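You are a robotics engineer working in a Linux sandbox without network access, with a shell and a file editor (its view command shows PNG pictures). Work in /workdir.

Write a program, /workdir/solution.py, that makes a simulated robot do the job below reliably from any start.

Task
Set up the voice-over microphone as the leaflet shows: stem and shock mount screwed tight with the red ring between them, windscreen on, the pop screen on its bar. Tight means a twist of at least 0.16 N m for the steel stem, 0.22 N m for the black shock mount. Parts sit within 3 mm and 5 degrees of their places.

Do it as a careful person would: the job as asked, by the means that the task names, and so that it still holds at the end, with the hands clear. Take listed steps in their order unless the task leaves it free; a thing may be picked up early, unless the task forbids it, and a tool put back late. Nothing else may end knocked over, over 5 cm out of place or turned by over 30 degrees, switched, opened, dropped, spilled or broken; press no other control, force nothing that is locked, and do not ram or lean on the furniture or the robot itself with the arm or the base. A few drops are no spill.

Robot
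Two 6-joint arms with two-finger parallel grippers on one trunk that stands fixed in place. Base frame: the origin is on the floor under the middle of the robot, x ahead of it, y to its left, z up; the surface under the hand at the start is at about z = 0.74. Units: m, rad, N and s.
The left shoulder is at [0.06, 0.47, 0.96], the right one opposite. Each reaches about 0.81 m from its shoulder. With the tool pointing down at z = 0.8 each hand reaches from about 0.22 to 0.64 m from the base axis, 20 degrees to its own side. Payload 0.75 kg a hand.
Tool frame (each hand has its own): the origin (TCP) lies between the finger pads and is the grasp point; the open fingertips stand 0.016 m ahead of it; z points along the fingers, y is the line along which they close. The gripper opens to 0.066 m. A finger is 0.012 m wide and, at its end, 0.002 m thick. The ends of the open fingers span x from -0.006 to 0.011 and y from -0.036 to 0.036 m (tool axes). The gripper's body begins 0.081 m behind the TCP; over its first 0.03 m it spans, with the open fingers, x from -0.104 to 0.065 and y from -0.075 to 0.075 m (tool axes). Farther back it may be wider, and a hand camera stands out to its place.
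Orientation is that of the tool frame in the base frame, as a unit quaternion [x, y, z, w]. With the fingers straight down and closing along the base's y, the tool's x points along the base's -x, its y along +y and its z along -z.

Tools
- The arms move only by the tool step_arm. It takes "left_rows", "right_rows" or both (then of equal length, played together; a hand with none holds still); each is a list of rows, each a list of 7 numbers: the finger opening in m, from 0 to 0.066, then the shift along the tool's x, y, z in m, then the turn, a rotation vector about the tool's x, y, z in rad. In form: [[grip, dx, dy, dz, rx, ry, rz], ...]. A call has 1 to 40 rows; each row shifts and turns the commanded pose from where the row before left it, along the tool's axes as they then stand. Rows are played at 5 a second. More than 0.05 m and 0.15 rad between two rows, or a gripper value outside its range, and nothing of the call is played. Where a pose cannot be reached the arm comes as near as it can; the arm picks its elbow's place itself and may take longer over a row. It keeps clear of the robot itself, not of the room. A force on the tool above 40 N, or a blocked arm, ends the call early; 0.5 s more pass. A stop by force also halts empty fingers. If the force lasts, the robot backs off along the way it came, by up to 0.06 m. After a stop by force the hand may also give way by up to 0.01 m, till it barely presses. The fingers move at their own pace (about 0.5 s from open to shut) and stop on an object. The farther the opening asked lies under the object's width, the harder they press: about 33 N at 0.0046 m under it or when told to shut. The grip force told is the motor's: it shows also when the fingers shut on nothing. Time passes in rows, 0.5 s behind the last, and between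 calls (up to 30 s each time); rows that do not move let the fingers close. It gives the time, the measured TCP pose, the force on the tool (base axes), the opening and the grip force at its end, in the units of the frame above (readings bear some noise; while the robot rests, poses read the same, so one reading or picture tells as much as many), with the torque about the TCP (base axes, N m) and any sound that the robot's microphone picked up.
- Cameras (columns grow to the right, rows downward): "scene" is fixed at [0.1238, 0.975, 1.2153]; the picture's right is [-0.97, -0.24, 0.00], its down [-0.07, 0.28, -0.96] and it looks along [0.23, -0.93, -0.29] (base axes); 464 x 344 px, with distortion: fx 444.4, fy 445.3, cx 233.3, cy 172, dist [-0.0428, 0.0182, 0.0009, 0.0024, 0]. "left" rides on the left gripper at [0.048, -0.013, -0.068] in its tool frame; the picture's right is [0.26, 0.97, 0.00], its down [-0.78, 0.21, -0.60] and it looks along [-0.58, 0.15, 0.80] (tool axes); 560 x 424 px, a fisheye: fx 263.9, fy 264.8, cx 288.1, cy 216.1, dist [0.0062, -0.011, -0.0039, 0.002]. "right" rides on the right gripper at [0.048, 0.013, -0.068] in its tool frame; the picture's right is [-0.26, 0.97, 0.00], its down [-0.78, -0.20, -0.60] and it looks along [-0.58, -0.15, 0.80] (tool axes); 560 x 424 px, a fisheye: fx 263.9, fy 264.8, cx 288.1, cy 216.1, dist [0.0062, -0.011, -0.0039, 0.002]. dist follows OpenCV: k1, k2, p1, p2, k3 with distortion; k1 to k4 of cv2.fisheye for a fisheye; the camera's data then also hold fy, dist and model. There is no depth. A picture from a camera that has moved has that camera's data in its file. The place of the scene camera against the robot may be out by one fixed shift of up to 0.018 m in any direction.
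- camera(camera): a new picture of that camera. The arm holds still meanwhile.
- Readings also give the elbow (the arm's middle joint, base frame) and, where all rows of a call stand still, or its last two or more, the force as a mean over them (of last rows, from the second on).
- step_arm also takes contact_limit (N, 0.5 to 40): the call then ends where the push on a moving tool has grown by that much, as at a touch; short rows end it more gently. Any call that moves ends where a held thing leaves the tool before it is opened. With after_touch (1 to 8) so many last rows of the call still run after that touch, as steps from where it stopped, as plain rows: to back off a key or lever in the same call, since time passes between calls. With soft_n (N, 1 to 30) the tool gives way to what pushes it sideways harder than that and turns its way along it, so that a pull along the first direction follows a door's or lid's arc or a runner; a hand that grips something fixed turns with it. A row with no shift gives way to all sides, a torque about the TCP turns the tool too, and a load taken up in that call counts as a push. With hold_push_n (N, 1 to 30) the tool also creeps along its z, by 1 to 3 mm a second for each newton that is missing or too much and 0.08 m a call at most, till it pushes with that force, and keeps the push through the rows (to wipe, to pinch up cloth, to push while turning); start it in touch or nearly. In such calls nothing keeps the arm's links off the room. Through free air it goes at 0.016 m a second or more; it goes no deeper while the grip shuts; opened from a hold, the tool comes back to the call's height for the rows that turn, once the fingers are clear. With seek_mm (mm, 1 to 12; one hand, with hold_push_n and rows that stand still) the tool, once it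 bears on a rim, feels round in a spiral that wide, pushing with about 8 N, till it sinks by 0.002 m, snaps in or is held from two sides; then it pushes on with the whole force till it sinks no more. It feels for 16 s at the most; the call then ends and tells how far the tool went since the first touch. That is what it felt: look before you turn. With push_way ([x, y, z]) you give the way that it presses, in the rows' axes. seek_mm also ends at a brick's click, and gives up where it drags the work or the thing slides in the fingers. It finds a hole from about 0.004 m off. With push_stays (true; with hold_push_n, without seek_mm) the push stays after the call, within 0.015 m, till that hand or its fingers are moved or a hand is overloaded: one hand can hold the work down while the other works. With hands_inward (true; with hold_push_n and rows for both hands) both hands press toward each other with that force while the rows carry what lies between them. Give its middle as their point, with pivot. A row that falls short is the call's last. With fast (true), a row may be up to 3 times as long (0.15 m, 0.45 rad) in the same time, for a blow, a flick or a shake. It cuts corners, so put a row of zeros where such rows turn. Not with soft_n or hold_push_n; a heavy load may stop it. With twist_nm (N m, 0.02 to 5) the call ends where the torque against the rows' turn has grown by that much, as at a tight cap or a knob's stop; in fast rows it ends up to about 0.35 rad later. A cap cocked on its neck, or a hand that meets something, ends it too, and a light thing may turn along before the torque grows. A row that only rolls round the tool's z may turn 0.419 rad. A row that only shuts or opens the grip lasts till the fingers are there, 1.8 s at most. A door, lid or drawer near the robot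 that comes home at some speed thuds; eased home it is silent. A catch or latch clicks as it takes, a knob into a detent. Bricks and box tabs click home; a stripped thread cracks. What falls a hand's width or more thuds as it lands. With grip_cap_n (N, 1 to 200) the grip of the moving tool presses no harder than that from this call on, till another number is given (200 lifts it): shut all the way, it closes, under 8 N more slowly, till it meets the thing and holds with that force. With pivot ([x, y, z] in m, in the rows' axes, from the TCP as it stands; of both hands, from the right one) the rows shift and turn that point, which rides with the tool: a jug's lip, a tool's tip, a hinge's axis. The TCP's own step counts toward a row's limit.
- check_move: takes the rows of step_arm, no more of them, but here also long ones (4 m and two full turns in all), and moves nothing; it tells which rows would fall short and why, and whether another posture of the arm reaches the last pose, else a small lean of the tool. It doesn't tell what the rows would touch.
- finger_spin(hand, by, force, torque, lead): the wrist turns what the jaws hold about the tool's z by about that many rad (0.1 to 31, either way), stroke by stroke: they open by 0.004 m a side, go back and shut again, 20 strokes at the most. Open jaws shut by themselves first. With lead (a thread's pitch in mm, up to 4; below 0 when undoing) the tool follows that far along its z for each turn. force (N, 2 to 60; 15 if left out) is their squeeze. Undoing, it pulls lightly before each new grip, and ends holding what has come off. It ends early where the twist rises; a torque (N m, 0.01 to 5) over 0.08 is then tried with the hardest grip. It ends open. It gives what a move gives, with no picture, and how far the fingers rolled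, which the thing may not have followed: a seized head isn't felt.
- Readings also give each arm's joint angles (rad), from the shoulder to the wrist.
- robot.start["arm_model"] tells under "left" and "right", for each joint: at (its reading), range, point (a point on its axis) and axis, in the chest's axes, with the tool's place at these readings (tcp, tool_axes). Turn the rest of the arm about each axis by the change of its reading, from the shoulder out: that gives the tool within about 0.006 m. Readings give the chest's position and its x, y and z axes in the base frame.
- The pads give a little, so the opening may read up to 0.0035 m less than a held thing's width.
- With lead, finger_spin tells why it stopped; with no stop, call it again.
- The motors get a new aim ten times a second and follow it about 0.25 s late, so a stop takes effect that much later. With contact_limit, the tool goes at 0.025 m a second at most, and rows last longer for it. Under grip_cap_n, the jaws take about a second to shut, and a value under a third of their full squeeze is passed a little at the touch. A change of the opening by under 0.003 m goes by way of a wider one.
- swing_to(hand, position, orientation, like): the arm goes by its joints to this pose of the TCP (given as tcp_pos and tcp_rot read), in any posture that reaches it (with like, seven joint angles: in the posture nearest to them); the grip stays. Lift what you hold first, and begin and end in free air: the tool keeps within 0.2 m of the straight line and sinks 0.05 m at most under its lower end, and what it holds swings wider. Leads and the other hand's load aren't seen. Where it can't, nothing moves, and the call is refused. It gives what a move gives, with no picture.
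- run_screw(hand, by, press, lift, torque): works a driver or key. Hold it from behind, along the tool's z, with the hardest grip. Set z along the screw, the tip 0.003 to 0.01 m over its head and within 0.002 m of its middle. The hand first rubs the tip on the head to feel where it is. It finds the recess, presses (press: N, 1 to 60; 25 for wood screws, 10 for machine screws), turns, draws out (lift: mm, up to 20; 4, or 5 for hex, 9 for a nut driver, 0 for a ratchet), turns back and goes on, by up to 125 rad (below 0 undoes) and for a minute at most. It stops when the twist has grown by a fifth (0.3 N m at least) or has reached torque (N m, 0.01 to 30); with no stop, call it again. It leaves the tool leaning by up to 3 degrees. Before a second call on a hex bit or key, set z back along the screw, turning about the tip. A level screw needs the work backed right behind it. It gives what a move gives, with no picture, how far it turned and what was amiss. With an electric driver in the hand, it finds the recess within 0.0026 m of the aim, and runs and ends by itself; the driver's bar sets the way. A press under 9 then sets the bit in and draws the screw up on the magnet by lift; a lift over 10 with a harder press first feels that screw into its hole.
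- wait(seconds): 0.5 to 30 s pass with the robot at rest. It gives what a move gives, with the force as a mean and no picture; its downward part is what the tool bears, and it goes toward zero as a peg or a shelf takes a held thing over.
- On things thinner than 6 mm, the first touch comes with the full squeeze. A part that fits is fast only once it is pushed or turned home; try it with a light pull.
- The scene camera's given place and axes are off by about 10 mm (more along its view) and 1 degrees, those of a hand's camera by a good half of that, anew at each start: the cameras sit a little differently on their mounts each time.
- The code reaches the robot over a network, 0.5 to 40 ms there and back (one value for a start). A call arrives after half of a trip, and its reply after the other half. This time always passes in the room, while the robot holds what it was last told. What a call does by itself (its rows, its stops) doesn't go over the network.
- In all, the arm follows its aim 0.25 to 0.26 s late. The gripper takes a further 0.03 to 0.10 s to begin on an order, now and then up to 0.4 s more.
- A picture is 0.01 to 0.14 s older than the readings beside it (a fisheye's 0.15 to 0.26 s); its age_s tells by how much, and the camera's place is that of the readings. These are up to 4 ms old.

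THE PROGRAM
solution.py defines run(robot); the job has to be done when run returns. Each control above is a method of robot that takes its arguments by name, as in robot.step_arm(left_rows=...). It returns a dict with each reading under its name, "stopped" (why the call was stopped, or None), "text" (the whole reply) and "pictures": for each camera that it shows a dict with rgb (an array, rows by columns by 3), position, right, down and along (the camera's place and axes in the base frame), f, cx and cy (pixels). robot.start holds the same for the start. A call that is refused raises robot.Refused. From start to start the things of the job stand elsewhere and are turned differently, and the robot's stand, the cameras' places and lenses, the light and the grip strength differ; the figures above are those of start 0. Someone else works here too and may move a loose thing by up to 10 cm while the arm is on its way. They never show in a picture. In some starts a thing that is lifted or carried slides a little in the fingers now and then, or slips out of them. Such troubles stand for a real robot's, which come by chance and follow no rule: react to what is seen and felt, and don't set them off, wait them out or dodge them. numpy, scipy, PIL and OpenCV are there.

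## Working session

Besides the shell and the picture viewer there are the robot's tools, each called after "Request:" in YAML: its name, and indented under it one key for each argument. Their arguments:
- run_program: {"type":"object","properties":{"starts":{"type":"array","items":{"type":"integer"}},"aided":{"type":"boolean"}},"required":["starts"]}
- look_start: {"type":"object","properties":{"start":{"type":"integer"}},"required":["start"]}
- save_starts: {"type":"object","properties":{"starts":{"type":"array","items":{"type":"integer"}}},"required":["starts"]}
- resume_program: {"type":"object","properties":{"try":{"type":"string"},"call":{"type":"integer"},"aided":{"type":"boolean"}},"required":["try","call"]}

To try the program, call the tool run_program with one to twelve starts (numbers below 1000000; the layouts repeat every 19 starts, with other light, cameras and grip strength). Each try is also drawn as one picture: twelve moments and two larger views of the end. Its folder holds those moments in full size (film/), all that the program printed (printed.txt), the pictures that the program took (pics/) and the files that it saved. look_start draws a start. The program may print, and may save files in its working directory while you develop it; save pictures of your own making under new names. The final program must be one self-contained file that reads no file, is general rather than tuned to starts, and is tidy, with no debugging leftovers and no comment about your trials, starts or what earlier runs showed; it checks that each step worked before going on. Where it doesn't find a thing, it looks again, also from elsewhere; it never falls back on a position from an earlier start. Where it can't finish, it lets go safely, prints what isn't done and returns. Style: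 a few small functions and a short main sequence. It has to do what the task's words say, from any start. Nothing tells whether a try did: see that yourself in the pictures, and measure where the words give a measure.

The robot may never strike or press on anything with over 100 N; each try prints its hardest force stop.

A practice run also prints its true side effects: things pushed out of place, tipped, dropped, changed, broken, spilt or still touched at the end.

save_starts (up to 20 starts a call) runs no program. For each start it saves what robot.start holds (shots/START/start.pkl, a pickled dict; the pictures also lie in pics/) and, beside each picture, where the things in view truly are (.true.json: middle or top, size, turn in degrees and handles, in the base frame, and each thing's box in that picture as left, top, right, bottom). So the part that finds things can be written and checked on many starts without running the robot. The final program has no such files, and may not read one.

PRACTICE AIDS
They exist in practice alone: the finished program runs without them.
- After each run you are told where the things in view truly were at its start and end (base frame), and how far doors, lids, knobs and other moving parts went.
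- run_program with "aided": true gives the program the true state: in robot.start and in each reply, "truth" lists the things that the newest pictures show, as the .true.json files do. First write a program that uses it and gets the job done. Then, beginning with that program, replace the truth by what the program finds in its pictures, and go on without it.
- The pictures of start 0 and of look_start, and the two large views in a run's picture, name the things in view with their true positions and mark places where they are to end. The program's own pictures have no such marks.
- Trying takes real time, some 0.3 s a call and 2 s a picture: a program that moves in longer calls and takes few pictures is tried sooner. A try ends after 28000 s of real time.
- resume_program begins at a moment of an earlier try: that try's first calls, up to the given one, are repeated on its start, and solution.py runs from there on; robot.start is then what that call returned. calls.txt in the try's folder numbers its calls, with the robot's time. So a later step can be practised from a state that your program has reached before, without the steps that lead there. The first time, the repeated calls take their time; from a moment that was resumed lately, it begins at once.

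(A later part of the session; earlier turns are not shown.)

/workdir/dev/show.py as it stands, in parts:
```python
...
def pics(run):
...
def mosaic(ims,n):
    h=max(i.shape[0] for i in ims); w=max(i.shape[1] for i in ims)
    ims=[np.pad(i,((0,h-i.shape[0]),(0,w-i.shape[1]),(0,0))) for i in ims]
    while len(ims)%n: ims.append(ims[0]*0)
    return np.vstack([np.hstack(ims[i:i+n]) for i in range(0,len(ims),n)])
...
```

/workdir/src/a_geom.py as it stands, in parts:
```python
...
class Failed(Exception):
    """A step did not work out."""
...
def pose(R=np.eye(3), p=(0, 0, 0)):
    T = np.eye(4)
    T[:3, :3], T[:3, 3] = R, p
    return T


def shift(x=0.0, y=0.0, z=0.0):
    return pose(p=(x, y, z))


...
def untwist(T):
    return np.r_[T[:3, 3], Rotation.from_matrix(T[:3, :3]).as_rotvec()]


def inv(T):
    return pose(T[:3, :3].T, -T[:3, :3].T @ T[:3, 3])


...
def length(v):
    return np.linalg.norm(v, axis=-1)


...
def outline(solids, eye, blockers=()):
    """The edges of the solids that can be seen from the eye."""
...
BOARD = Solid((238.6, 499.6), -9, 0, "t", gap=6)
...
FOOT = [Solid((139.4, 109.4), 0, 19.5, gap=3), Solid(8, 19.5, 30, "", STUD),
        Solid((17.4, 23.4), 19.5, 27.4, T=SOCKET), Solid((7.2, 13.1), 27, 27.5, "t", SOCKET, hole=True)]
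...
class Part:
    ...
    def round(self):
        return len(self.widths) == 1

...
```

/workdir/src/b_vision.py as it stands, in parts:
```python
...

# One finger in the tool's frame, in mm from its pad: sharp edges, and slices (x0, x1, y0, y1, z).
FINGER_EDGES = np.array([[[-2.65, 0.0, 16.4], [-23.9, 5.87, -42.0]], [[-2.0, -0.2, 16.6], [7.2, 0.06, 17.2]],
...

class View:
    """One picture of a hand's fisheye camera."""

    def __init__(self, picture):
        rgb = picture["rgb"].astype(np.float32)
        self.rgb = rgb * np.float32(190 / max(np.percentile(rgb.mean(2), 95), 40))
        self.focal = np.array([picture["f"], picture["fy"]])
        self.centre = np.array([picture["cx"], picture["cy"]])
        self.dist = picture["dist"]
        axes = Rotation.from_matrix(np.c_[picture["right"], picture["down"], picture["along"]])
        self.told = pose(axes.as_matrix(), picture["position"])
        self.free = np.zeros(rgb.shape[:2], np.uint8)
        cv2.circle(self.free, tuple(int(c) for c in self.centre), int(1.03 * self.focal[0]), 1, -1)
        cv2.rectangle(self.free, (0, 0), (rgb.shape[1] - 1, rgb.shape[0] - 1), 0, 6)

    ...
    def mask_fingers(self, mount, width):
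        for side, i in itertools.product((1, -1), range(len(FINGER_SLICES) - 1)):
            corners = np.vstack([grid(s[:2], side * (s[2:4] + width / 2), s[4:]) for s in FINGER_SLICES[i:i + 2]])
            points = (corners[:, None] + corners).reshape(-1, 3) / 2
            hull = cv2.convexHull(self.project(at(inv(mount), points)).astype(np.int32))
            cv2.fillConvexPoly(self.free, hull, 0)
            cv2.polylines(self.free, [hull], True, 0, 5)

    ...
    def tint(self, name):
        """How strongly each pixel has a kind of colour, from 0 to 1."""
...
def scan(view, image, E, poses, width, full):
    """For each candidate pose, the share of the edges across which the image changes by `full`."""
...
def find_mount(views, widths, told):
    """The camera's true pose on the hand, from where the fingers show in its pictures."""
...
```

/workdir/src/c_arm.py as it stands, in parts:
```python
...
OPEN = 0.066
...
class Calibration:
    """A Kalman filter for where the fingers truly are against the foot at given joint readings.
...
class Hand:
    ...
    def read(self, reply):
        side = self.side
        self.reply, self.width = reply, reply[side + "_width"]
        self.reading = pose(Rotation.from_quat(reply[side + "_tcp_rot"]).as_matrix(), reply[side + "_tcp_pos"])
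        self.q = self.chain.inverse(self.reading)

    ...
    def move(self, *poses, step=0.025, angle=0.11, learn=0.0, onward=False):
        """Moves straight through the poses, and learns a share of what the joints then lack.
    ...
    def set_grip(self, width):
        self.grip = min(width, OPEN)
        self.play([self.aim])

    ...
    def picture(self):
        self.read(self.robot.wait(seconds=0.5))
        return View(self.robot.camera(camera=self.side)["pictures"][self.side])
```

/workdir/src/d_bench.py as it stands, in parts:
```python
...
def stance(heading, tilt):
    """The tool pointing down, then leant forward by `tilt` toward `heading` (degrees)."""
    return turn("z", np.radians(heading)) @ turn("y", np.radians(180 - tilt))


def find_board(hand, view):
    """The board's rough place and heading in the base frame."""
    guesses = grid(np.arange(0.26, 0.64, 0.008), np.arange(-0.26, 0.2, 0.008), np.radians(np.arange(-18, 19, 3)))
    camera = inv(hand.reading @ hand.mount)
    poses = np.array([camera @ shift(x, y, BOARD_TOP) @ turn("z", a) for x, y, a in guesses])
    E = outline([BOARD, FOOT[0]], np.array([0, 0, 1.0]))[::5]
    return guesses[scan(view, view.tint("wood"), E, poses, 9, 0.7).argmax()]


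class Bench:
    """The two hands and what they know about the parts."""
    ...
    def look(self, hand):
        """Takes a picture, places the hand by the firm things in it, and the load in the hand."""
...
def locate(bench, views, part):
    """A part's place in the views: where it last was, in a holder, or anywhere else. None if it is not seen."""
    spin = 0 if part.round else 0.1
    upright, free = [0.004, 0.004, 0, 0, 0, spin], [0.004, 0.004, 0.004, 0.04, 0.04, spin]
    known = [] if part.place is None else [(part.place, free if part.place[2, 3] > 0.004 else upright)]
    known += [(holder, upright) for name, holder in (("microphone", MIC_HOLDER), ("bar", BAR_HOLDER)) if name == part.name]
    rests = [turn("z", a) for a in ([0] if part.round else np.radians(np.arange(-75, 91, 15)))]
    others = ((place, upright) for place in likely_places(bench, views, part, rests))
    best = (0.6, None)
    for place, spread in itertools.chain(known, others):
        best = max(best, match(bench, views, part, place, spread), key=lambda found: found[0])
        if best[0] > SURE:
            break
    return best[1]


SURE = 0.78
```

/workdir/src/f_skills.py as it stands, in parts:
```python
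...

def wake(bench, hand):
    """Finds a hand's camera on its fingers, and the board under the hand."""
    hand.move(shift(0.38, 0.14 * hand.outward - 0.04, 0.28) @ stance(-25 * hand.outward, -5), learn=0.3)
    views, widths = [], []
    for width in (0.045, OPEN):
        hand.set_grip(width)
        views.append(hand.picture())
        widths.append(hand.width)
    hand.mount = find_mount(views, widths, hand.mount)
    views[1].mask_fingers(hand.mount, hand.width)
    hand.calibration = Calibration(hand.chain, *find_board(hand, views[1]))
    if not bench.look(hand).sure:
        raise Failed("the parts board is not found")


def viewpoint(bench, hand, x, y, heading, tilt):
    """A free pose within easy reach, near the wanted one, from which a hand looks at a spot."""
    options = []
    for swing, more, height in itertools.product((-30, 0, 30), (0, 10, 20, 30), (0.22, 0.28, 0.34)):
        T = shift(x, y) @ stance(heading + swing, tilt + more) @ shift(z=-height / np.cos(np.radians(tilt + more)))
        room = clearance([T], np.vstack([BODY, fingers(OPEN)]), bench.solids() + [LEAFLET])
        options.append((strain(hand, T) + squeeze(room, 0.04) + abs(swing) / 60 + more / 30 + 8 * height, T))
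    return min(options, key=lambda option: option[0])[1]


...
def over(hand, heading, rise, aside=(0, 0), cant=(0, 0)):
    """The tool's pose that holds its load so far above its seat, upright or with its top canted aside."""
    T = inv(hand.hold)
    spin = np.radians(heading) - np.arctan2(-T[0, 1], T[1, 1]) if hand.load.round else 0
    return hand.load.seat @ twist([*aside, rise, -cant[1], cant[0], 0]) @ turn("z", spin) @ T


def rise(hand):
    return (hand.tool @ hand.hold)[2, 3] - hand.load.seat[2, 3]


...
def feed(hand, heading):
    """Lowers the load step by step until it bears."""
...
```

```bash
cd /workdir && ls runs/018_start101 runs/018_start101/pics && cat runs/018_start101/printed.txt && cat runs/018_start101/calls.txt | cut -c1-200 && cat dev/show.py dev/lib.py dev/hooks.py mk.sh final.sh
```

```text
runs/018_start101:
calls.txt
film
film.png
pics
printed.txt
solution.py

runs/018_start101/pics:
000_left.json
000_left.png
000_right.json
000_right.png
000_scene.json
000_scene.png
007_left.json
007_left.png
010_left.json
010_left.png
013_left.json
013_left.png
Giving up: the foot is not seen where it should be.
Not done: stem, ring, shock mount, microphone, windscreen, bar, pop screen.
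1 1.8 s swing_to
2 3.0 s swing_to
3 6.6 s step_arm
4 7.5 s step_arm
5 8.6 s wait
6 8.6 s camera
7 9.6 s step_arm
8 10.6 s wait
9 10.7 s camera
10 13.1 s wait
11 13.1 s camera
12 14.1 s step_arm
13 14.8 s step_arm
14 16.4 s step_arm
15 17.1 s step_arm
16 21.3 s step_arm
import sys,pickle,numpy as np,cv2,glob,json,os
def rundir(run):
    a=str(run).split('_'); return sorted(glob.glob(f'/workdir/runs/{int(a[0]):03d}_start'+(a[1] if len(a)>1 else '*')))[0]
def pics(run):
    out=[]
    for f in sorted(glob.glob(rundir(run)+'/pics/*.png'),key=lambda f:(int(os.path.basename(f).split('_')[0]),f)):
        n=os.path.basename(f)[:-4]
        if n.startswith('000'): continue
        p=json.load(open(f[:-4]+'.json')); p={k:(np.array(v) if isinstance(v,list) else v) for k,v in p.items()}
        p['rgb']=cv2.imread(f)[:,:,::-1].copy()
        out.append((n,n.split('_')[1],p))
    return out
def mosaic(ims,n):
    h=max(i.shape[0] for i in ims); w=max(i.shape[1] for i in ims)
    ims=[np.pad(i,((0,h-i.shape[0]),(0,w-i.shape[1]),(0,0))) for i in ims]
    while len(ims)%n: ims.append(ims[0]*0)
    return np.vstack([np.hstack(ims[i:i+n]) for i in range(0,len(ims),n)])
def gam(im,g=0.7): return (255*(im/255.)**g).astype(np.uint8)
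if __name__=='__main__':
    P=pics(sys.argv[1]); idx=eval(sys.argv[2]) if len(sys.argv)>2 and sys.argv[2]!='-' else range(len(P)); n=int(sys.argv[3]) if len(sys.argv)>3 else 3; sc=float(sys.argv[4]) if len(sys.argv)>4 else 1
    ims=[]
    for i in idx:
        t,c,p=P[i]; im=gam(p['rgb'][:,:,::-1])
        if c!='scene': im=im[::-1,::-1]
        im=cv2.resize(im,None,fx=sc,fy=sc,interpolation=cv2.INTER_CUBIC if sc>1 else cv2.INTER_AREA)
        cv2.putText(im,f'{i} {t}',(5,16),0,0.5,(0,255,255),1); ims.append(im)
    cv2.imwrite('/workdir/pics/v.png',mosaic(ims,n))
import glob,pickle,json,sys,time
for _f in sorted(glob.glob('/workdir/src/[a-y]_*.py')): exec(compile(open(_f).read(),_f,'exec'))
from show import *
np.set_printoptions(linewidth=200,suppress=True)
def overlay(view,TE,sc=1.5,mask=True):
    im=gam(np.clip(view.rgb[:,:,::-1],0,255))
    if mask: im[cv2.morphologyEx(view.free,cv2.MORPH_GRADIENT,np.ones((2,2)))>0]=(255,0,255)
    im=cv2.resize(im,None,fx=sc,fy=sc,interpolation=cv2.INTER_CUBIC)
    for (T,E),col in zip(TE,[(0,255,0),(0,255,255),(255,255,0),(0,0,255),(255,0,0)]*3):
        for p in view.project(at(T,E[:,:3])): cv2.circle(im,tuple((((p+.5)*sc-.5)*16).astype(int).tolist()),12,col,-1,cv2.LINE_AA,4)
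    return im[::-1,::-1].copy()
def toolpose(d,side): return pose(Rotation.from_quat(d[side+'_tcp_rot']).as_matrix(),d[side+'_tcp_pos'])

# ---- dev hooks
import pickle as _pk, traceback as _tb, sys as _sys, time as _time
np.set_printoptions(linewidth=200, suppress=True)
_LOG = {'calls': [], 'fits': [], 'npic': 0}
_OUT = open('dbg.txt', 'w')
def dbg(*a):
    print(f"[{len(_LOG['calls'])} p{_LOG['npic']-1} {_LOG.get('t', 0):.0f}s]", *a, file=_OUT, flush=True)
class _Proxy:
    def __init__(s, r): s._r = r; s.start = r.start; s.Refused = r.Refused
    def __getattr__(s, n):
        def f(**kw):
            r = getattr(s._r, n)(**kw)
            _LOG['npic'] += len(r.get('pictures', {})); _LOG['t'] = r.get('time_s', _LOG.get('t', 0))
            _LOG['calls'].append((n, kw, {k: v for k, v in r.items() if k != 'pictures'}))
            TRUE.update({t['name']: t for t in r.get('truth', [])})
            extra = [l for l in r['text'].split('\n') if not l.startswith(('time_s', 'left_', 'right_', 'chest', 'taken', 'stops so far')) and 'joints allow' not in l]
            if extra: dbg('  <<', n, ' | '.join(extra)[:400])
            return r
        return f
_fit0 = Fit.__init__
def _fit(self, view, edges, guess, spread, *a, **k):
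    _fit0(self, view, edges, guess, spread, *a, **k)
    if 'match' in (_sys._getframe(2).f_code.co_name, _sys._getframe(3).f_code.co_name): return
    T = guess @ self.change; fr = _sys._getframe(1); tag = fr.f_code.co_name + ':' + getattr(fr.f_locals.get('part'), 'name', '')
    _LOG['fits'].append(dict(pic=getattr(view, 'idx', -1), tag=tag, T=T, E=edges(inv(T)[:3, 3]).astype(np.float32), guess=guess, spread=spread, share=self.share, free=np.packbits(view.free)))
    dbg(f'  fit {tag} share {self.share:.2f} n {self.count} |u| {length(self.u):.1f} d', (spread @ self.u * 1e3).round(1))
Fit.__init__ = _fit
_view0 = View.__init__
def _view(self, *a):
    _view0(self, *a); self.idx = _LOG['npic'] - 1
View.__init__ = _view
def mm(T): return np.r_[(T[:3, 3] * 1e3).round(2), np.degrees(untwist(T)[3:]).round(2)]
_run0 = run
def run(robot):
    try:
        _run0(_Proxy(robot))
    except BaseException:
        dbg(_tb.format_exc()); raise
    finally:
        dbg('cpu', _time.process_time()); _pk.dump(_LOG, open('log.pkl', 'wb'))
#!/bin/bash
# mk.sh [main file] : dev build with hooks
cd /workdir; cat src/[a-y]_*.py dev/common.py ${1:-src/z_main.py} dev/hooks.py > solution.py; python3 -m py_compile solution.py
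#!/bin/bash
cd /workdir; cat src/[a-z]_*.py | grep -vE "^\s*(dbg|st)\(" | sed -E "s/; st\(.*$//" > solution.py; python3 -m py_compile solution.py; grep -nE "dbg|truth|\bst\(|\bmm\(" solution.py; wc -l solution.py
```

```bash
cd /workdir/dev && cat common.py && python3 show.py 18_101 - 3 1
```

```text
TRUE = {}
def truth(H, name):
    t = [t for n, t in TRUE.items() if n.endswith(name)]
    return [(np.round((np.array(t['centre']) - TRUE['microphone foot']['centre'])[:2] * 1e3).astype(int).tolist(), t['yaw'], t['tilt'], np.round((np.array(t['foot_top_z']) - .749) * 1e3).astype(int).tolist()) for t in t]
def st(H, tag, part):
    r = H.reply; P = H.tool @ H.hold if H.load is part else part.place
    dbg(part.name, tag, mm(P), 'F', r[H.side + '_force'], r[H.side + '_wrist_torque'], 'w', H.width, r[H.side + '_grasp_force'], truth(H, part.name), ('hold', mm(H.hold).round(1).tolist()) if H.load else '')
```

View /workdir/pics/v.png

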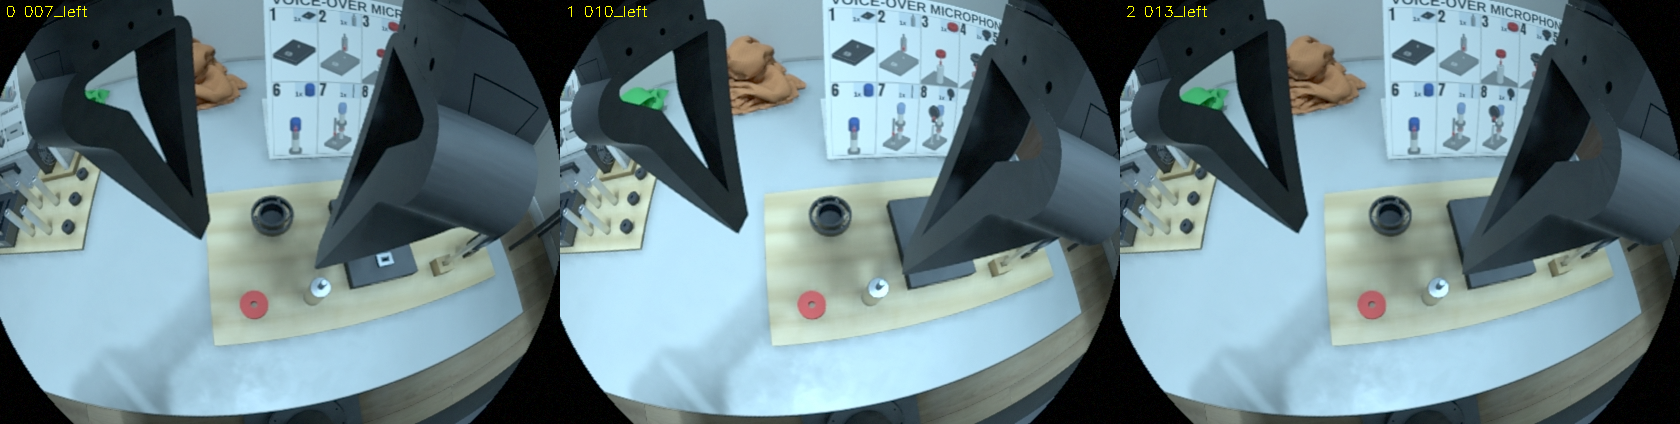

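```bash
cd /workdir/dev && cat > w1.py <<'EOF'
from lib import *
def dbg(*a): print(*a)
P=pics('18_101')
views=[View(p) for n,c,p in P]
# nominal mount
told=pose(Rotation.from_matrix(np.c_[[0.26,0.97,0],[-0.78,0.21,-0.60],[-0.58,0.15,0.80]]).as_matrix(),[0.048,-0.013,-0.068])
m=find_mount(views[:2],[0.045,0.066],told)
print(untwist(inv(told)@m)*1e3)
v=views[1]; v.mask_fingers(m,0.066)
class H: pass
h=H(); h.reading=v.told@inv(told); h.mount=m
print(find_board(h,v))
ims=[(255*v.tint(n))[::-1,::-1,None].repeat(3,2).astype(np.uint8) for n in ('wood','red','blue','dark')]
cv2.imwrite('/workdir/pics/v.png',mosaic(ims,2))
print(np.percentile(v.rgb.reshape(-1,3),[50,80,95],axis=0))
EOF
python3 w1.py; python3 - <<'EOF'
import json,glob
for f in glob.glob('/workdir/shots/6/pics/*scene.true.json')+glob.glob('/workdir/shots/6/*scene.true.json'):
    d=json.load(open(f))
    for t in (d if isinstance(d,list) else d['things']): print(t['name'],t.get('centre'))
EOF
```

```text
[-3.59239105  0.4134193  -4.33931798 -3.97788821 -0.55857029 -1.38275239]
[ 0.452      -0.124      -0.20943951]
[[ 98.03652954 120.59361267 116.68950272]
 [143.1506958  186.5296936  209.9543457 ]
 [155.29681396 200.41096497 221.23287964]]
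red damper ring [0.395, 0.11, 0.755]
silver microphone [0.525, -0.195, 0.814]
blue windscreen [0.525, -0.293, 0.778]
flat steel bar [0.395, -0.19, 0.824]
round pop screen [0.405, -0.265, 0.806]
steel stem [0.395, 0.03, 0.789]
black shock mount [0.51, 0.07, 0.77]
microphone foot [0.465, -0.08, 0.764]
microphone parts board [0.465, -0.08, 0.755]
```

View /workdir/pics/v.png

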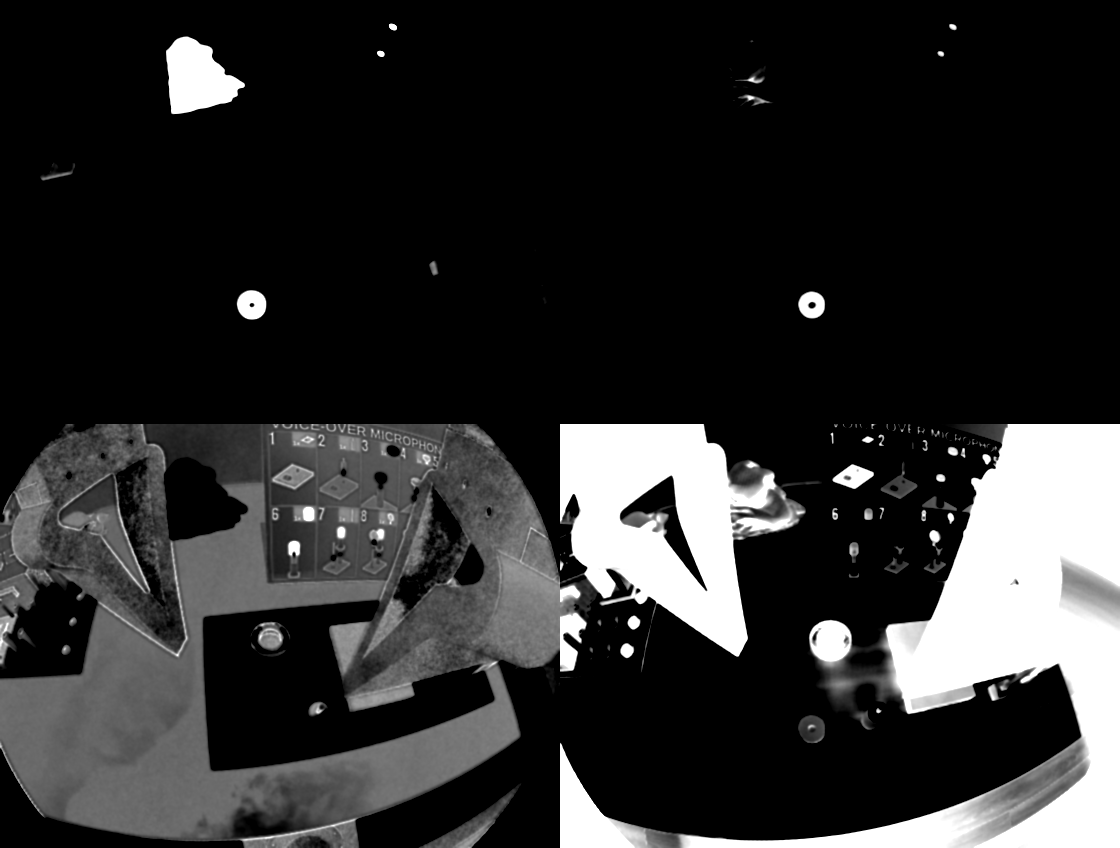

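Request:
save_starts:
  starts: [200,201,202,203,204,205,206,207,208,209,210,211,212,213,214,215,216,217,218,219]

```text
shots/200: start.pkl, pics/000_scene.true.json, pics/000_right.true.json, pics/000_left.true.json
shots/201: start.pkl, pics/000_scene.true.json, pics/000_right.true.json, pics/000_left.true.json
shots/202: start.pkl, pics/000_scene.true.json, pics/000_right.true.json, pics/000_left.true.json
shots/203: start.pkl, pics/000_scene.true.json, pics/000_right.true.json, pics/000_left.true.json
shots/204: start.pkl, pics/000_scene.true.json, pics/000_right.true.json, pics/000_left.true.json
shots/205: start.pkl, pics/000_scene.true.json, pics/000_right.true.json, pics/000_left.true.json
shots/206: start.pkl, pics/000_scene.true.json, pics/000_right.true.json, pics/000_left.true.json
shots/207: start.pkl, pics/000_scene.true.json, pics/000_right.true.json, pics/000_left.true.json
shots/208: start.pkl, pics/000_scene.true.json, pics/000_right.true.json, pics/000_left.true.json
shots/209: start.pkl, pics/000_scene.true.json, pics/000_right.true.json, pics/000_left.true.json
shots/210: start.pkl, pics/000_scene.true.json, pics/000_right.true.json, pics/000_left.true.json
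shots/211: start.pkl, pics/000_scene.true.json, pics/000_right.true.json, pics/000_left.true.json
shots/212: start.pkl, pics/000_scene.true.json, pics/000_right.true.json, pics/000_left.true.json
shots/213: start.pkl, pics/000_scene.true.json, pics/000_right.true.json, pics/000_left.true.json
shots/214: start.pkl, pics/000_scene.true.json, pics/000_right.true.json, pics/000_left.true.json
shots/215: start.pkl, pics/000_scene.true.json, pics/000_right.true.json, pics/000_left.true.json
shots/216: start.pkl, pics/000_scene.true.json, pics/000_right.true.json, pics/000_left.true.json
shots/217: start.pkl, pics/000_scene.true.json, pics/000_right.true.json, pics/000_left.true.json
shots/218: start.pkl, pics/000_scene.true.json, pics/000_right.true.json, pics/000_left.true.json
shots/219: start.pkl, pics/000_scene.true.json, pics/000_right.true.json, pics/000_left.true.json
```

Request:
save_starts:
  starts: [220,221,222,223,224,225,226,227,228,229,230,231,232,233,234,235,236,237,238,239]

```text
shots/220: start.pkl, pics/000_scene.true.json, pics/000_right.true.json, pics/000_left.true.json
shots/221: start.pkl, pics/000_scene.true.json, pics/000_right.true.json, pics/000_left.true.json
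shots/222: start.pkl, pics/000_scene.true.json, pics/000_right.true.json, pics/000_left.true.json
shots/223: start.pkl, pics/000_scene.true.json, pics/000_right.true.json, pics/000_left.true.json
shots/224: start.pkl, pics/000_scene.true.json, pics/000_right.true.json, pics/000_left.true.json
shots/225: start.pkl, pics/000_scene.true.json, pics/000_right.true.json, pics/000_left.true.json
shots/226: start.pkl, pics/000_scene.true.json, pics/000_right.true.json, pics/000_left.true.json
shots/227: start.pkl, pics/000_scene.true.json, pics/000_right.true.json, pics/000_left.true.json
shots/228: start.pkl, pics/000_scene.true.json, pics/000_right.true.json, pics/000_left.true.json
shots/229: start.pkl, pics/000_scene.true.json, pics/000_right.true.json, pics/000_left.true.json
shots/230: start.pkl, pics/000_scene.true.json, pics/000_right.true.json, pics/000_left.true.json
shots/231: start.pkl, pics/000_scene.true.json, pics/000_right.true.json, pics/000_left.true.json
shots/232: start.pkl, pics/000_scene.true.json, pics/000_right.true.json, pics/000_left.true.json
shots/233: start.pkl, pics/000_scene.true.json, pics/000_right.true.json, pics/000_left.true.json
shots/234: start.pkl, pics/000_scene.true.json, pics/000_right.true.json, pics/000_left.true.json
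shots/235: start.pkl, pics/000_scene.true.json, pics/000_right.true.json, pics/000_left.true.json
shots/236: start.pkl, pics/000_scene.true.json, pics/000_right.true.json, pics/000_left.true.json
shots/237: start.pkl, pics/000_scene.true.json, pics/000_right.true.json, pics/000_left.true.json
shots/238: start.pkl, pics/000_scene.true.json, pics/000_right.true.json, pics/000_left.true.json
shots/239: start.pkl, pics/000_scene.true.json, pics/000_right.true.json, pics/000_left.true.json
```

```bash
cd /workdir/dev && cat > w2.py <<'EOF'
from lib import *
rows=[];ims=[]
for f in sorted(glob.glob('/workdir/shots/*/pics/000_[lr]*t.png')):
    im=cv2.imread(f)[:,:,::-1]
    w=np.percentile(im.reshape(-1,3),95,axis=0)
    rows.append((f.split('/')[3]+f.split('_')[-1][0],w,im))
W=np.array([r[1] for r in rows])
print(len(W),'bright',np.percentile(W.mean(1),[0,5,25,50,75,95,100]))
print('r/b',np.percentile(W[:,0]/W[:,2],[0,5,25,50,75,95,100]).round(2))
print('g/m',np.percentile(W[:,1]/W.mean(1),[0,5,25,50,75,95,100]).round(2))
o1=np.argsort(W[:,0]/W[:,2]); o2=np.argsort(W.mean(1)); o3=np.argsort(W[:,1]/W.mean(1))
sharp=np.array([np.percentile(abs(cv2.Laplacian(cv2.GaussianBlur(r[2][:,:,1],(0,0),0.7),cv2.CV_32F)),99.5)/r[1][1] for r in rows]); o4=np.argsort(sharp)
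sel=[*o1[:2],*o1[-2:],*o2[:2],*o2[-2:],o3[0],o3[-1],*o4[:2]]
out=[]
for i in sel:
    im=cv2.resize(rows[i][2][::-1,::-1,::-1],None,fx=0.7,fy=0.7,interpolation=cv2.INTER_AREA)
    cv2.putText(im,f'{rows[i][0]} {rows[i][1]}',(5,16),0,0.5,(0,255,255),1); out.append(im)
cv2.imwrite('/workdir/pics/v.png',mosaic(out,4))
print([rows[i][0] for i in sel])
EOF
python3 w2.py
```

```text
120 bright [112.33333333 153.61666667 172.91666667 188.16666667 205.83333333 232.4        255.        ]
r/b [0.98 1.01 1.07 1.13 1.18 1.26 1.4 ]
g/m [0.98 0.99 1.   1.   1.01 1.03 1.05]
['236r', '207l', '224l', '17r', '17r', '9r', '14l', '208l', '224l', '213r', '233l', '236l']
```

View /workdir/pics/v.png

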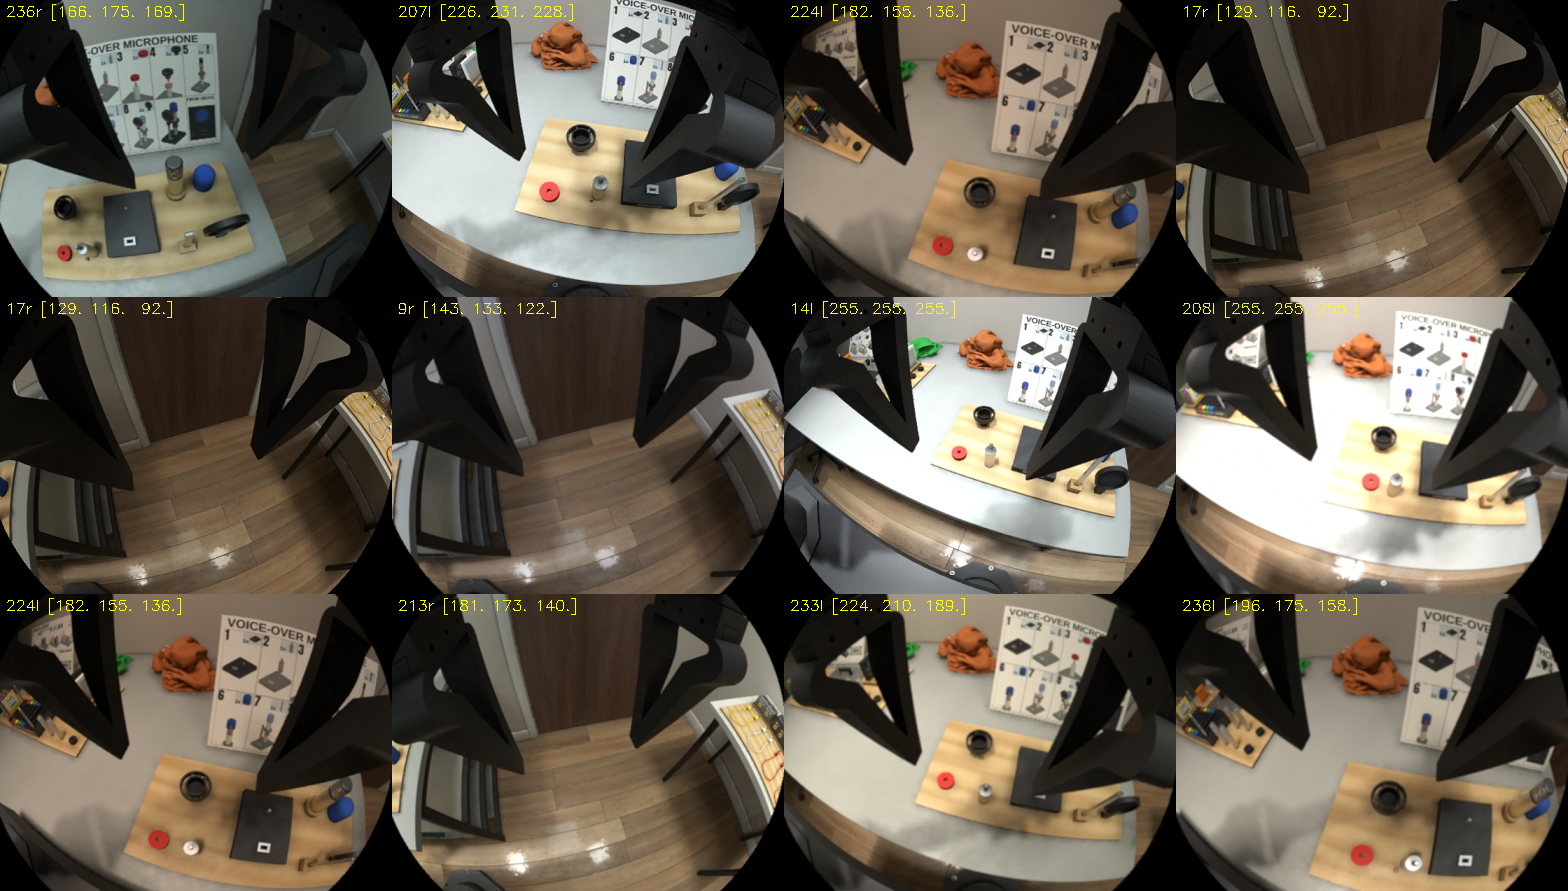

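```bash
cd /workdir/dev && cat > w3.py <<'EOF'
from lib import *
for d in sorted(glob.glob('/workdir/runs/01[5-8]_*')):
  for s in ('left','right'):
    F=sorted(glob.glob(d+f'/pics/*_{s}.png'),key=lambda f:int(os.path.basename(f).split('_')[0]))
    W=np.array([np.percentile(cv2.imread(f)[:,:,::-1].reshape(-1,3),95,axis=0) for f in F[:4]+F[4::12]])
    print(d[-12:],s,(W[:,0]/W[:,2]).round(2),W.mean(1).round(0))
EOF
python3 w3.py; cat srch2.py
```

```text
/015_start20 left [1.06 1.05 1.04 1.04 1.05 1.08 1.07 1.05] [194. 189. 205. 205. 182. 180. 196. 208.]
/015_start20 right [1.07 1.07 1.07 1.07 1.08] [171. 191. 187. 187. 181.]
/015_start25 left [1.13 1.13 1.13 1.13 1.15] [182. 185. 189. 182. 187.]
/015_start25 right [1.15 1.15 1.15 1.15 1.16 1.22 1.26 1.06 1.21] [206. 229. 220. 215. 227. 214. 226. 250. 229.]
/015_start28 left [1.08 1.15 1.15 1.15 1.13 1.17 1.18 1.16 1.12 1.12] [164. 161. 157. 161. 165. 143. 150. 173. 155. 156.]
/015_start28 right [1.12 1.1  1.1  1.1  1.14 1.15 1.3  1.16] [161. 182. 190. 173. 188. 189. 167. 187.]
/015_start29 left [0.97 0.98 0.98 0.97 0.99] [210. 214. 186. 184. 188.]
/015_start29 right [1.18 1.12 1.12 1.12 1.13] [195. 221. 204. 204. 211.]
/016_start29 left [0.97 0.98 0.98 0.98 1.02 0.95] [210. 201. 190. 186. 197. 181.]
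/016_start29 right [1.18 1.12 1.12 1.12 1.15 1.16 1.17 1.15 1.17 1.22 1.17] [195. 221. 204. 204. 213. 203. 188. 227. 231. 187. 202.]
/016_start30 left [1.23 1.23 1.23 1.22 1.18] [191. 184. 176. 205. 201.]
/016_start30 right [1.09 1.13 1.13 1.13 1.12 1.19 1.12 1.2  1.15 1.11 1.39] [143. 176. 173. 182. 195. 161. 189. 197. 173. 163. 162.]
/016_start31 left [1.16 1.16 1.16 1.16 1.2 ] [187. 174. 191. 181. 176.]
/016_start31 right [1.24 1.23 1.23 1.23 1.23 1.35 1.19 1.18 1.29 1.26] [197. 224. 210. 214. 203. 181. 202. 238. 210. 228.]
/016_start33 left [1.07 1.1  1.11 1.11 1.09 1.16] [245. 227. 239. 224. 247. 222.]
/016_start33 right [1.14 1.1  1.1  1.11 1.14] [223. 213. 231. 208. 228.]
/016_start35 left [1.02 1.04 1.04 1.04 1.06] [211. 196. 191. 206. 203.]
/016_start35 right [1.04 1.03 1.03 1.02 1.05] [190. 199. 207. 207. 212.]
/016_start37 left [1.11 1.12 1.12 1.12 1.16 1.22] [205. 199. 239. 213. 214. 220.]
/016_start37 right [1.17 1.09 1.09 1.1  1.08 1.13 1.14 1.16 1.16 1.1  1.09 1.21] [208. 236. 223. 242. 246. 223. 215. 235. 231. 243. 207. 208.]
/017_start20 left [1.06 1.05 1.04 1.04 1.04 1.03 1.1  1.07 1.06] [194. 191. 214. 214. 196. 225. 205. 209. 185.]
/017_start20 right [1.07 1.07 1.06 1.06 1.12 1.13 1.33 1.11] [171. 187. 181. 183. 189. 168. 157. 189.]
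/017_start33 left [1.07 1.1  1.09 1.05 1.11 1.12 1.14 1.2  1.1  1.09] [245. 240. 244. 251. 222. 230. 228. 224. 239. 245.]
/017_start33 right [1.14 1.1  1.1  1.1  1.17 1.14 1.27 1.17 1.1 ] [223. 214. 217. 217. 225. 205. 206. 211. 206.]
/017_start35 left [1.02 1.04 1.04 1.04 1.05 1.14] [211. 179. 196. 203. 193. 201.]
/017_start35 right [1.04 1.03 1.03 1.03 1.06 1.09 1.04 1.03 1.04 1.07 1.04 1.11] [190. 186. 190. 195. 192. 204. 191. 216. 204. 215. 194. 177.]
/017_start40 left [1.12 1.15 1.16 1.16 1.13 1.16] [188. 170. 177. 187. 183. 183.]
/017_start40 right [1.21 1.23 1.25 1.25 1.27 1.31 1.29 1.32 1.27 1.26] [196. 214. 221. 210. 205. 196. 223. 197. 186. 192.]
/017_start43 left [1.07 1.07 1.08 1.08 1.08 1.11 1.11 1.14 1.08 1.09] [220. 214. 227. 223. 223. 202. 197. 201. 216. 230.]
/017_start43 right [1.07 1.03 1.03 1.03 1.09 1.1  1.24 1.08] [234. 251. 243. 245. 241. 235. 230. 245.]
/017_start45 left [1.19 1.2  1.21 1.2  1.2  1.26 1.24 1.27 1.27] [156. 144. 151. 162. 161. 162. 140. 162. 165.]
/017_start45 right [1.12 1.16 1.15 1.15 1.24 1.19 1.39 1.19] [182. 180. 188. 182. 190. 170. 160. 200.]
018_start101 left [0.69 0.68 0.7  0.68] [196. 190. 222. 199.]
018_start101 right [1.09] [187.]
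018_start102 left [1.06 1.08 1.08 1.08 1.08 1.15 1.03 1.12 1.13] [129. 133. 143. 137. 141. 131. 129. 137. 125.]
018_start102 right [1.06 1.07 1.07 1.07 1.15 1.13 1.24 1.12] [143. 155. 145. 149. 150. 173. 141. 148.]
018_start103 left [1.07 1.1  1.09 1.09 1.07] [194. 207. 217. 198. 222.]
018_start103 right [0.98 1.   1.   1.   1.03 1.03 1.01 1.05 1.   1.01 1.22] [187. 239. 221. 209. 226. 207. 217. 243. 211. 192. 218.]
018_start104 left [1.08 1.09 1.09 1.09 1.06 1.09 1.09 1.06 1.03 1.03] [215. 219. 215. 217. 224. 194. 208. 227. 215. 215.]
018_start104 right [1.   0.99 1.   1.   1.02 1.01 1.13 1.03] [209. 200. 215. 196. 189. 207. 186. 203.]
from srch import *
import lib
log=[]; lib.dbg=lambda *a: log.append(a); lib.mm=lambda T: T[:3,3]
r=type('R',(),{})(); r.start=pickle.load(open('../shots/1/start.pkl','rb'))
lib.SURE=2
for run in sys.argv[2:]:
    views,tr=views_of(run,eval(sys.argv[1])); B=Bench(r); out=[]
    for part in B.parts[::-1]:
        log.clear(); t0=time.time(); part.place=locate(B,views,part); t=[v for k,v in tr.items() if k.endswith(part.name)][0][:2]
        d=[length(l[3][:2]-t)*1e3 for l in log]; good=[(i,l[2]) for i,l in enumerate(log) if d[i]<4]; bad=[l[2] for i,l in enumerate(log) if d[i]>=4]
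        out.append(f"{part.name[:4]} {max([g[1] for g in good],default=0)}#{good[0][0] if good else '-'} e{min(d):.1f} bad {max(bad,default=0)} {time.time()-t0:.0f}s")
    print(run,' | '.join(out))
```

```bash
cd /workdir && python3 - <<'EOF'
import re
p='src/b_vision.py'; s=open(p).read()
s=s.replace("""        self.rgb = rgb * np.float32(190 / max(np.percentile(rgb.mean(2), 95), 40))
""","""        self.rgb = rgb * np.float32(WHITE / np.maximum(np.percentile(rgb, 95, axis=(0, 1)), 30))
""")
s=s.replace("""class View:
    \"\"\"One picture of a hand's fisheye camera.\"\"\"""","""class View:
    \"\"\"One picture of a hand's fisheye camera, with its brightness and colour cast evened out.\"\"\"""")
s=s.replace("""# One finger in the tool's frame""","""WHITE = np.array([200, 190, 180])

# One finger in the tool's frame""")
open(p,'w').write(s)
EOF
cd dev && cat > w4.py <<'EOF'
from lib import *
from multiprocessing import Pool
told=pose(Rotation.from_matrix(np.c_[[0.26,0.97,0],[-0.78,0.21,-0.60],[-0.58,0.15,0.80]]).as_matrix(),[0.048,-0.013,-0.068])
def job(a):
    n,cast=a
    st=pickle.load(open(f'/workdir/shots/{n}/start.pkl','rb')); p=dict(st['pictures']['left'])
    p['rgb']=np.clip(p['rgb']*np.array(cast),0,255).astype(np.uint8)
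    v=View(p); v.mask_fingers(told,0.066)
    class H: pass
    h=H(); h.reading=v.told@inv(told); h.mount=told
    d=json.load(open(f'/workdir/shots/{n}/pics/000_scene.true.json')); d=d if isinstance(d,list) else d['things']
    t=[t['centre'] for t in d if t['name']=='microphone foot'][0]
    b=find_board(h,v); return length(b[:2]-t[:2])*1e3, np.degrees(b[2])
N=list(range(20))+list(range(200,240))
with Pool(os.cpu_count()) as P:
  for cast in ([1,1,1],[.75,1,1.25],[1.25,1,.75],[1.35,1.35,1.35]):
    R=np.array(P.map(job,[(n,cast) for n in N])); print(cast,np.percentile(R[:,0],[50,90,100]).round(),[(n,*r.round()) for n,r in zip(N,R) if r[0]>45 or abs(r[1])>7])
EOF
nproc; time python3 w4.py; python3 w1.py
```

```text
2
[1, 1, 1] [ 18.  34. 376.] [(14, np.float64(22.0), np.float64(-9.0)), (200, np.float64(376.0), np.float64(18.0)), (228, np.float64(13.0), np.float64(-9.0)), (237, np.float64(45.0), np.float64(0.0))]
[0.75, 1, 1.25] [ 18.  37. 376.] [(14, np.float64(109.0), np.float64(-6.0)), (200, np.float64(376.0), np.float64(18.0)), (208, np.float64(224.0), np.float64(-18.0)), (228, np.float64(13.0), np.float64(-9.0)), (237, np.float64(45.0), np.float64(0.0))]
[1.25, 1, 0.75] [ 19.  40. 376.] [(14, np.float64(153.0), np.float64(-12.0)), (200, np.float64(376.0), np.float64(18.0)), (208, np.float64(186.0), np.float64(-18.0)), (214, np.float64(192.0), np.float64(-12.0)), (228, np.float64(13.0), np.float64(-9.0)), (237, np.float64(45.0), np.float64(0.0))]
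[1.35, 1.35, 1.35] [ 19.  44. 292.] [(14, np.float64(71.0), np.float64(-6.0)), (200, np.float64(292.0), np.float64(3.0)), (206, np.float64(127.0), np.float64(0.0)), (208, np.float64(135.0), np.float64(0.0)), (214, np.float64(48.0), np.float64(3.0)), (228, np.float64(13.0), np.float64(-9.0)), (237, np.float64(45.0), np.float64(0.0))]
[-3.59818224  0.40693463 -4.3347764  -4.03350481 -0.48474376 -1.33647189]
[ 0.468      -0.068      -0.05235988]
[[126.2569809  114.32901001  94.94117737]
 [184.35752869 176.83982849 170.8235321 ]
 [199.99998474 190.         180.        ]]
real	2m8.246s
user	3m41.681s
sys	0m6.821s
```

```bash
cd /workdir && python3 - <<'EOF'
p='src/d_bench.py'; s=open(p).read()
s=s.replace("""    E = outline([BOARD, FOOT[0]], np.array([0, 0, 1.0]))[::5]
    return guesses[scan(view, view.tint("wood"), E, poses, 9, 0.7).argmax()]
""","""    score = sum(scan(view, view.tint(colour), outline(solids, np.array([0, 0, 1.0]))[::5], poses, 9, 0.6)
                for colour, solids in (("wood", [BOARD, FOOT[0]]), ("dark", FOOT[:1])))
    return guesses[score.argmax()]
""")
s=s.replace("""        if best[0] > SURE:""","""        if best[0] > 0.78:""").replace("""

SURE = 0.78
""","""

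""").replace("""

SURE = 0.78""","""

""")
open(p,'w').write(s)
EOF
tail -5 src/d_bench.py; cd dev; time python3 w4.py
```

```text
        if best[0] > 0.78:
            break
    return best[1]


[1, 1, 1] [ 19.  36. 281.] [(14, np.float64(33.0), np.float64(-9.0)), (200, np.float64(281.0), np.float64(6.0)), (228, np.float64(13.0), np.float64(-9.0)), (235, np.float64(33.0), np.float64(-9.0))]
[0.75, 1, 1.25] [ 19.  37. 281.] [(200, np.float64(281.0), np.float64(6.0)), (228, np.float64(13.0), np.float64(-9.0)), (235, np.float64(33.0), np.float64(-9.0))]
[1.25, 1, 0.75] [ 21.  37. 281.] [(17, np.float64(28.0), np.float64(9.0)), (200, np.float64(281.0), np.float64(6.0)), (228, np.float64(13.0), np.float64(-9.0)), (235, np.float64(33.0), np.float64(-9.0))]
[1.35, 1.35, 1.35] [ 22.  37. 281.] [(14, np.float64(64.0), np.float64(-6.0)), (200, np.float64(281.0), np.float64(6.0)), (208, np.float64(223.0), np.float64(12.0)), (228, np.float64(13.0), np.float64(-9.0)), (235, np.float64(33.0), np.float64(-9.0))]
real	2m34.708s
user	4m33.123s
sys	0m6.543s
```

```bash
cd /workdir && python3 - <<'EOF'
p='src/f_skills.py'; s=open(p).read()
a=s.index('def wake('); b=s.index('def viewpoint(')
s=s[:a]+'''def wake(bench, hand):
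    """Finds a hand's camera on its fingers, and the board under the hand, from one place or another."""
    told = hand.mount
    for x, y, heading in ((0.38, 0.14, -25), (0.43, 0.03, -10), (0.33, 0.08, -50), (0.45, 0.2, -35)):
        with contextlib.suppress(Failed):
            hand.move(shift(x, y * hand.outward - 0.04, 0.28) @ stance(heading * hand.outward, -5), learn=0.3)
            views, widths = [], []
            for width in (0.045, OPEN):
                hand.set_grip(width)
                views.append(hand.picture())
                widths.append(hand.width)
            hand.mount = find_mount(views, widths, told)
            views[1].mask_fingers(hand.mount, hand.width)
            hand.calibration = Calibration(hand.chain, *find_board(hand, views[1]))
            if bench.look(hand).sure:
                return
        hand.calibration = Calibration(hand.chain, 0, 0, 0)
    raise Failed("the parts board is not found")


'''+s[b:]
open(p,'w').write(s)
EOF
cat > dev/t7.py <<'EOF'
_settle0 = settle
def settle(hand, heading):
    part = hand.load
    if not part.thread:
        b = rise(hand)
        for d in (0.004, 0.008, 0.012, 0.016, 0.020):
            hand.move(over(hand, heading, b - d), step=0.002)
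            BENCH.look(hand); st(hand, f'PRESS {d}', part)
        hand.move(over(hand, heading, b + 0.008), step=0.002)
        BENCH.look(hand); st(hand, f'PULL', part)
        feed(hand, heading)
    _settle0(hand, heading)
_B0 = Bench.__init__
def _B(self, r):
    global BENCH; BENCH = self; _B0(self, r)
Bench.__init__ = _B
EOF
cat src/z_main.py >> dev/t7.py; ./mk.sh dev/t7.py
```

```text
(no output)
```

Request:
run_program:
  starts: [101]
  aided: true

```text
start 101: the program ran to its end; ended at 1036 s after 875 calls; force stops 0; side effects: none; picture: runs/021_start101/film.png
truly, at the start (base frame, m): red damper ring middle [0.395, 0.11, 0.755], turned -90.0 degrees; silver microphone middle [0.525, -0.195, 0.814], turned -90.0 degrees; blue windscreen middle [0.525, -0.293, 0.778], turned 0.0 degrees; flat steel bar middle [0.395, -0.19, 0.824], turned -90.0 degrees; round pop screen middle [0.405, -0.265, 0.806], turned -90.0 degrees; steel stem middle [0.395, 0.03, 0.789], turned -90.0 degrees; black shock mount middle [0.51, 0.07, 0.77], turned -90.0 degrees; microphone foot middle [0.465, -0.08, 0.764], turned -90.0 degrees; microphone parts board middle [0.465, -0.08, 0.755], turned -90.0 degrees; microphone leaflet middle [0.733, -0.159, 0.873], turned -93.0 degrees
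truly, at the end (base frame, m): red damper ring middle [0.497, -0.078, 0.835], turned -72.0 degrees; silver microphone middle [0.497, -0.079, 0.926], turned -76.0 degrees; blue windscreen middle [0.498, -0.079, 0.984], turned -16.0 degrees; flat steel bar middle [0.425, -0.078, 0.83], turned -91.0 degrees; round pop screen middle [0.425, -0.078, 0.944], turned -91.0 degrees; steel stem middle [0.497, -0.079, 0.81], turned 73.0 degrees; black shock mount middle [0.497, -0.079, 0.862], turned 86.0 degrees; silver sleeve middle [0.545, 0.495, 0.792], turned -90.0 degrees; silver sleeve middle [0.545, 0.55, 0.792], turned -90.0 degrees; black thumb nut middle [0.545, 0.435, 0.757], turned -90.0 degrees; silver sleeve middle [0.61, 0.495, 0.792], turned -90.0 degrees; silver sleeve middle [0.61, 0.55, 0.792], turned -90.0 degrees; black thumb nut middle [0.665, 0.435, 0.757], turned -90.0 degrees
The stem is fitted.
Trouble: the ring is no longer where it was.
The ring is fitted.
The shock mount is fitted.
The microphone is fitted.
The windscreen is fitted.
The bar is fitted.
The pop screen is fitted.
The microphone is set up.
```

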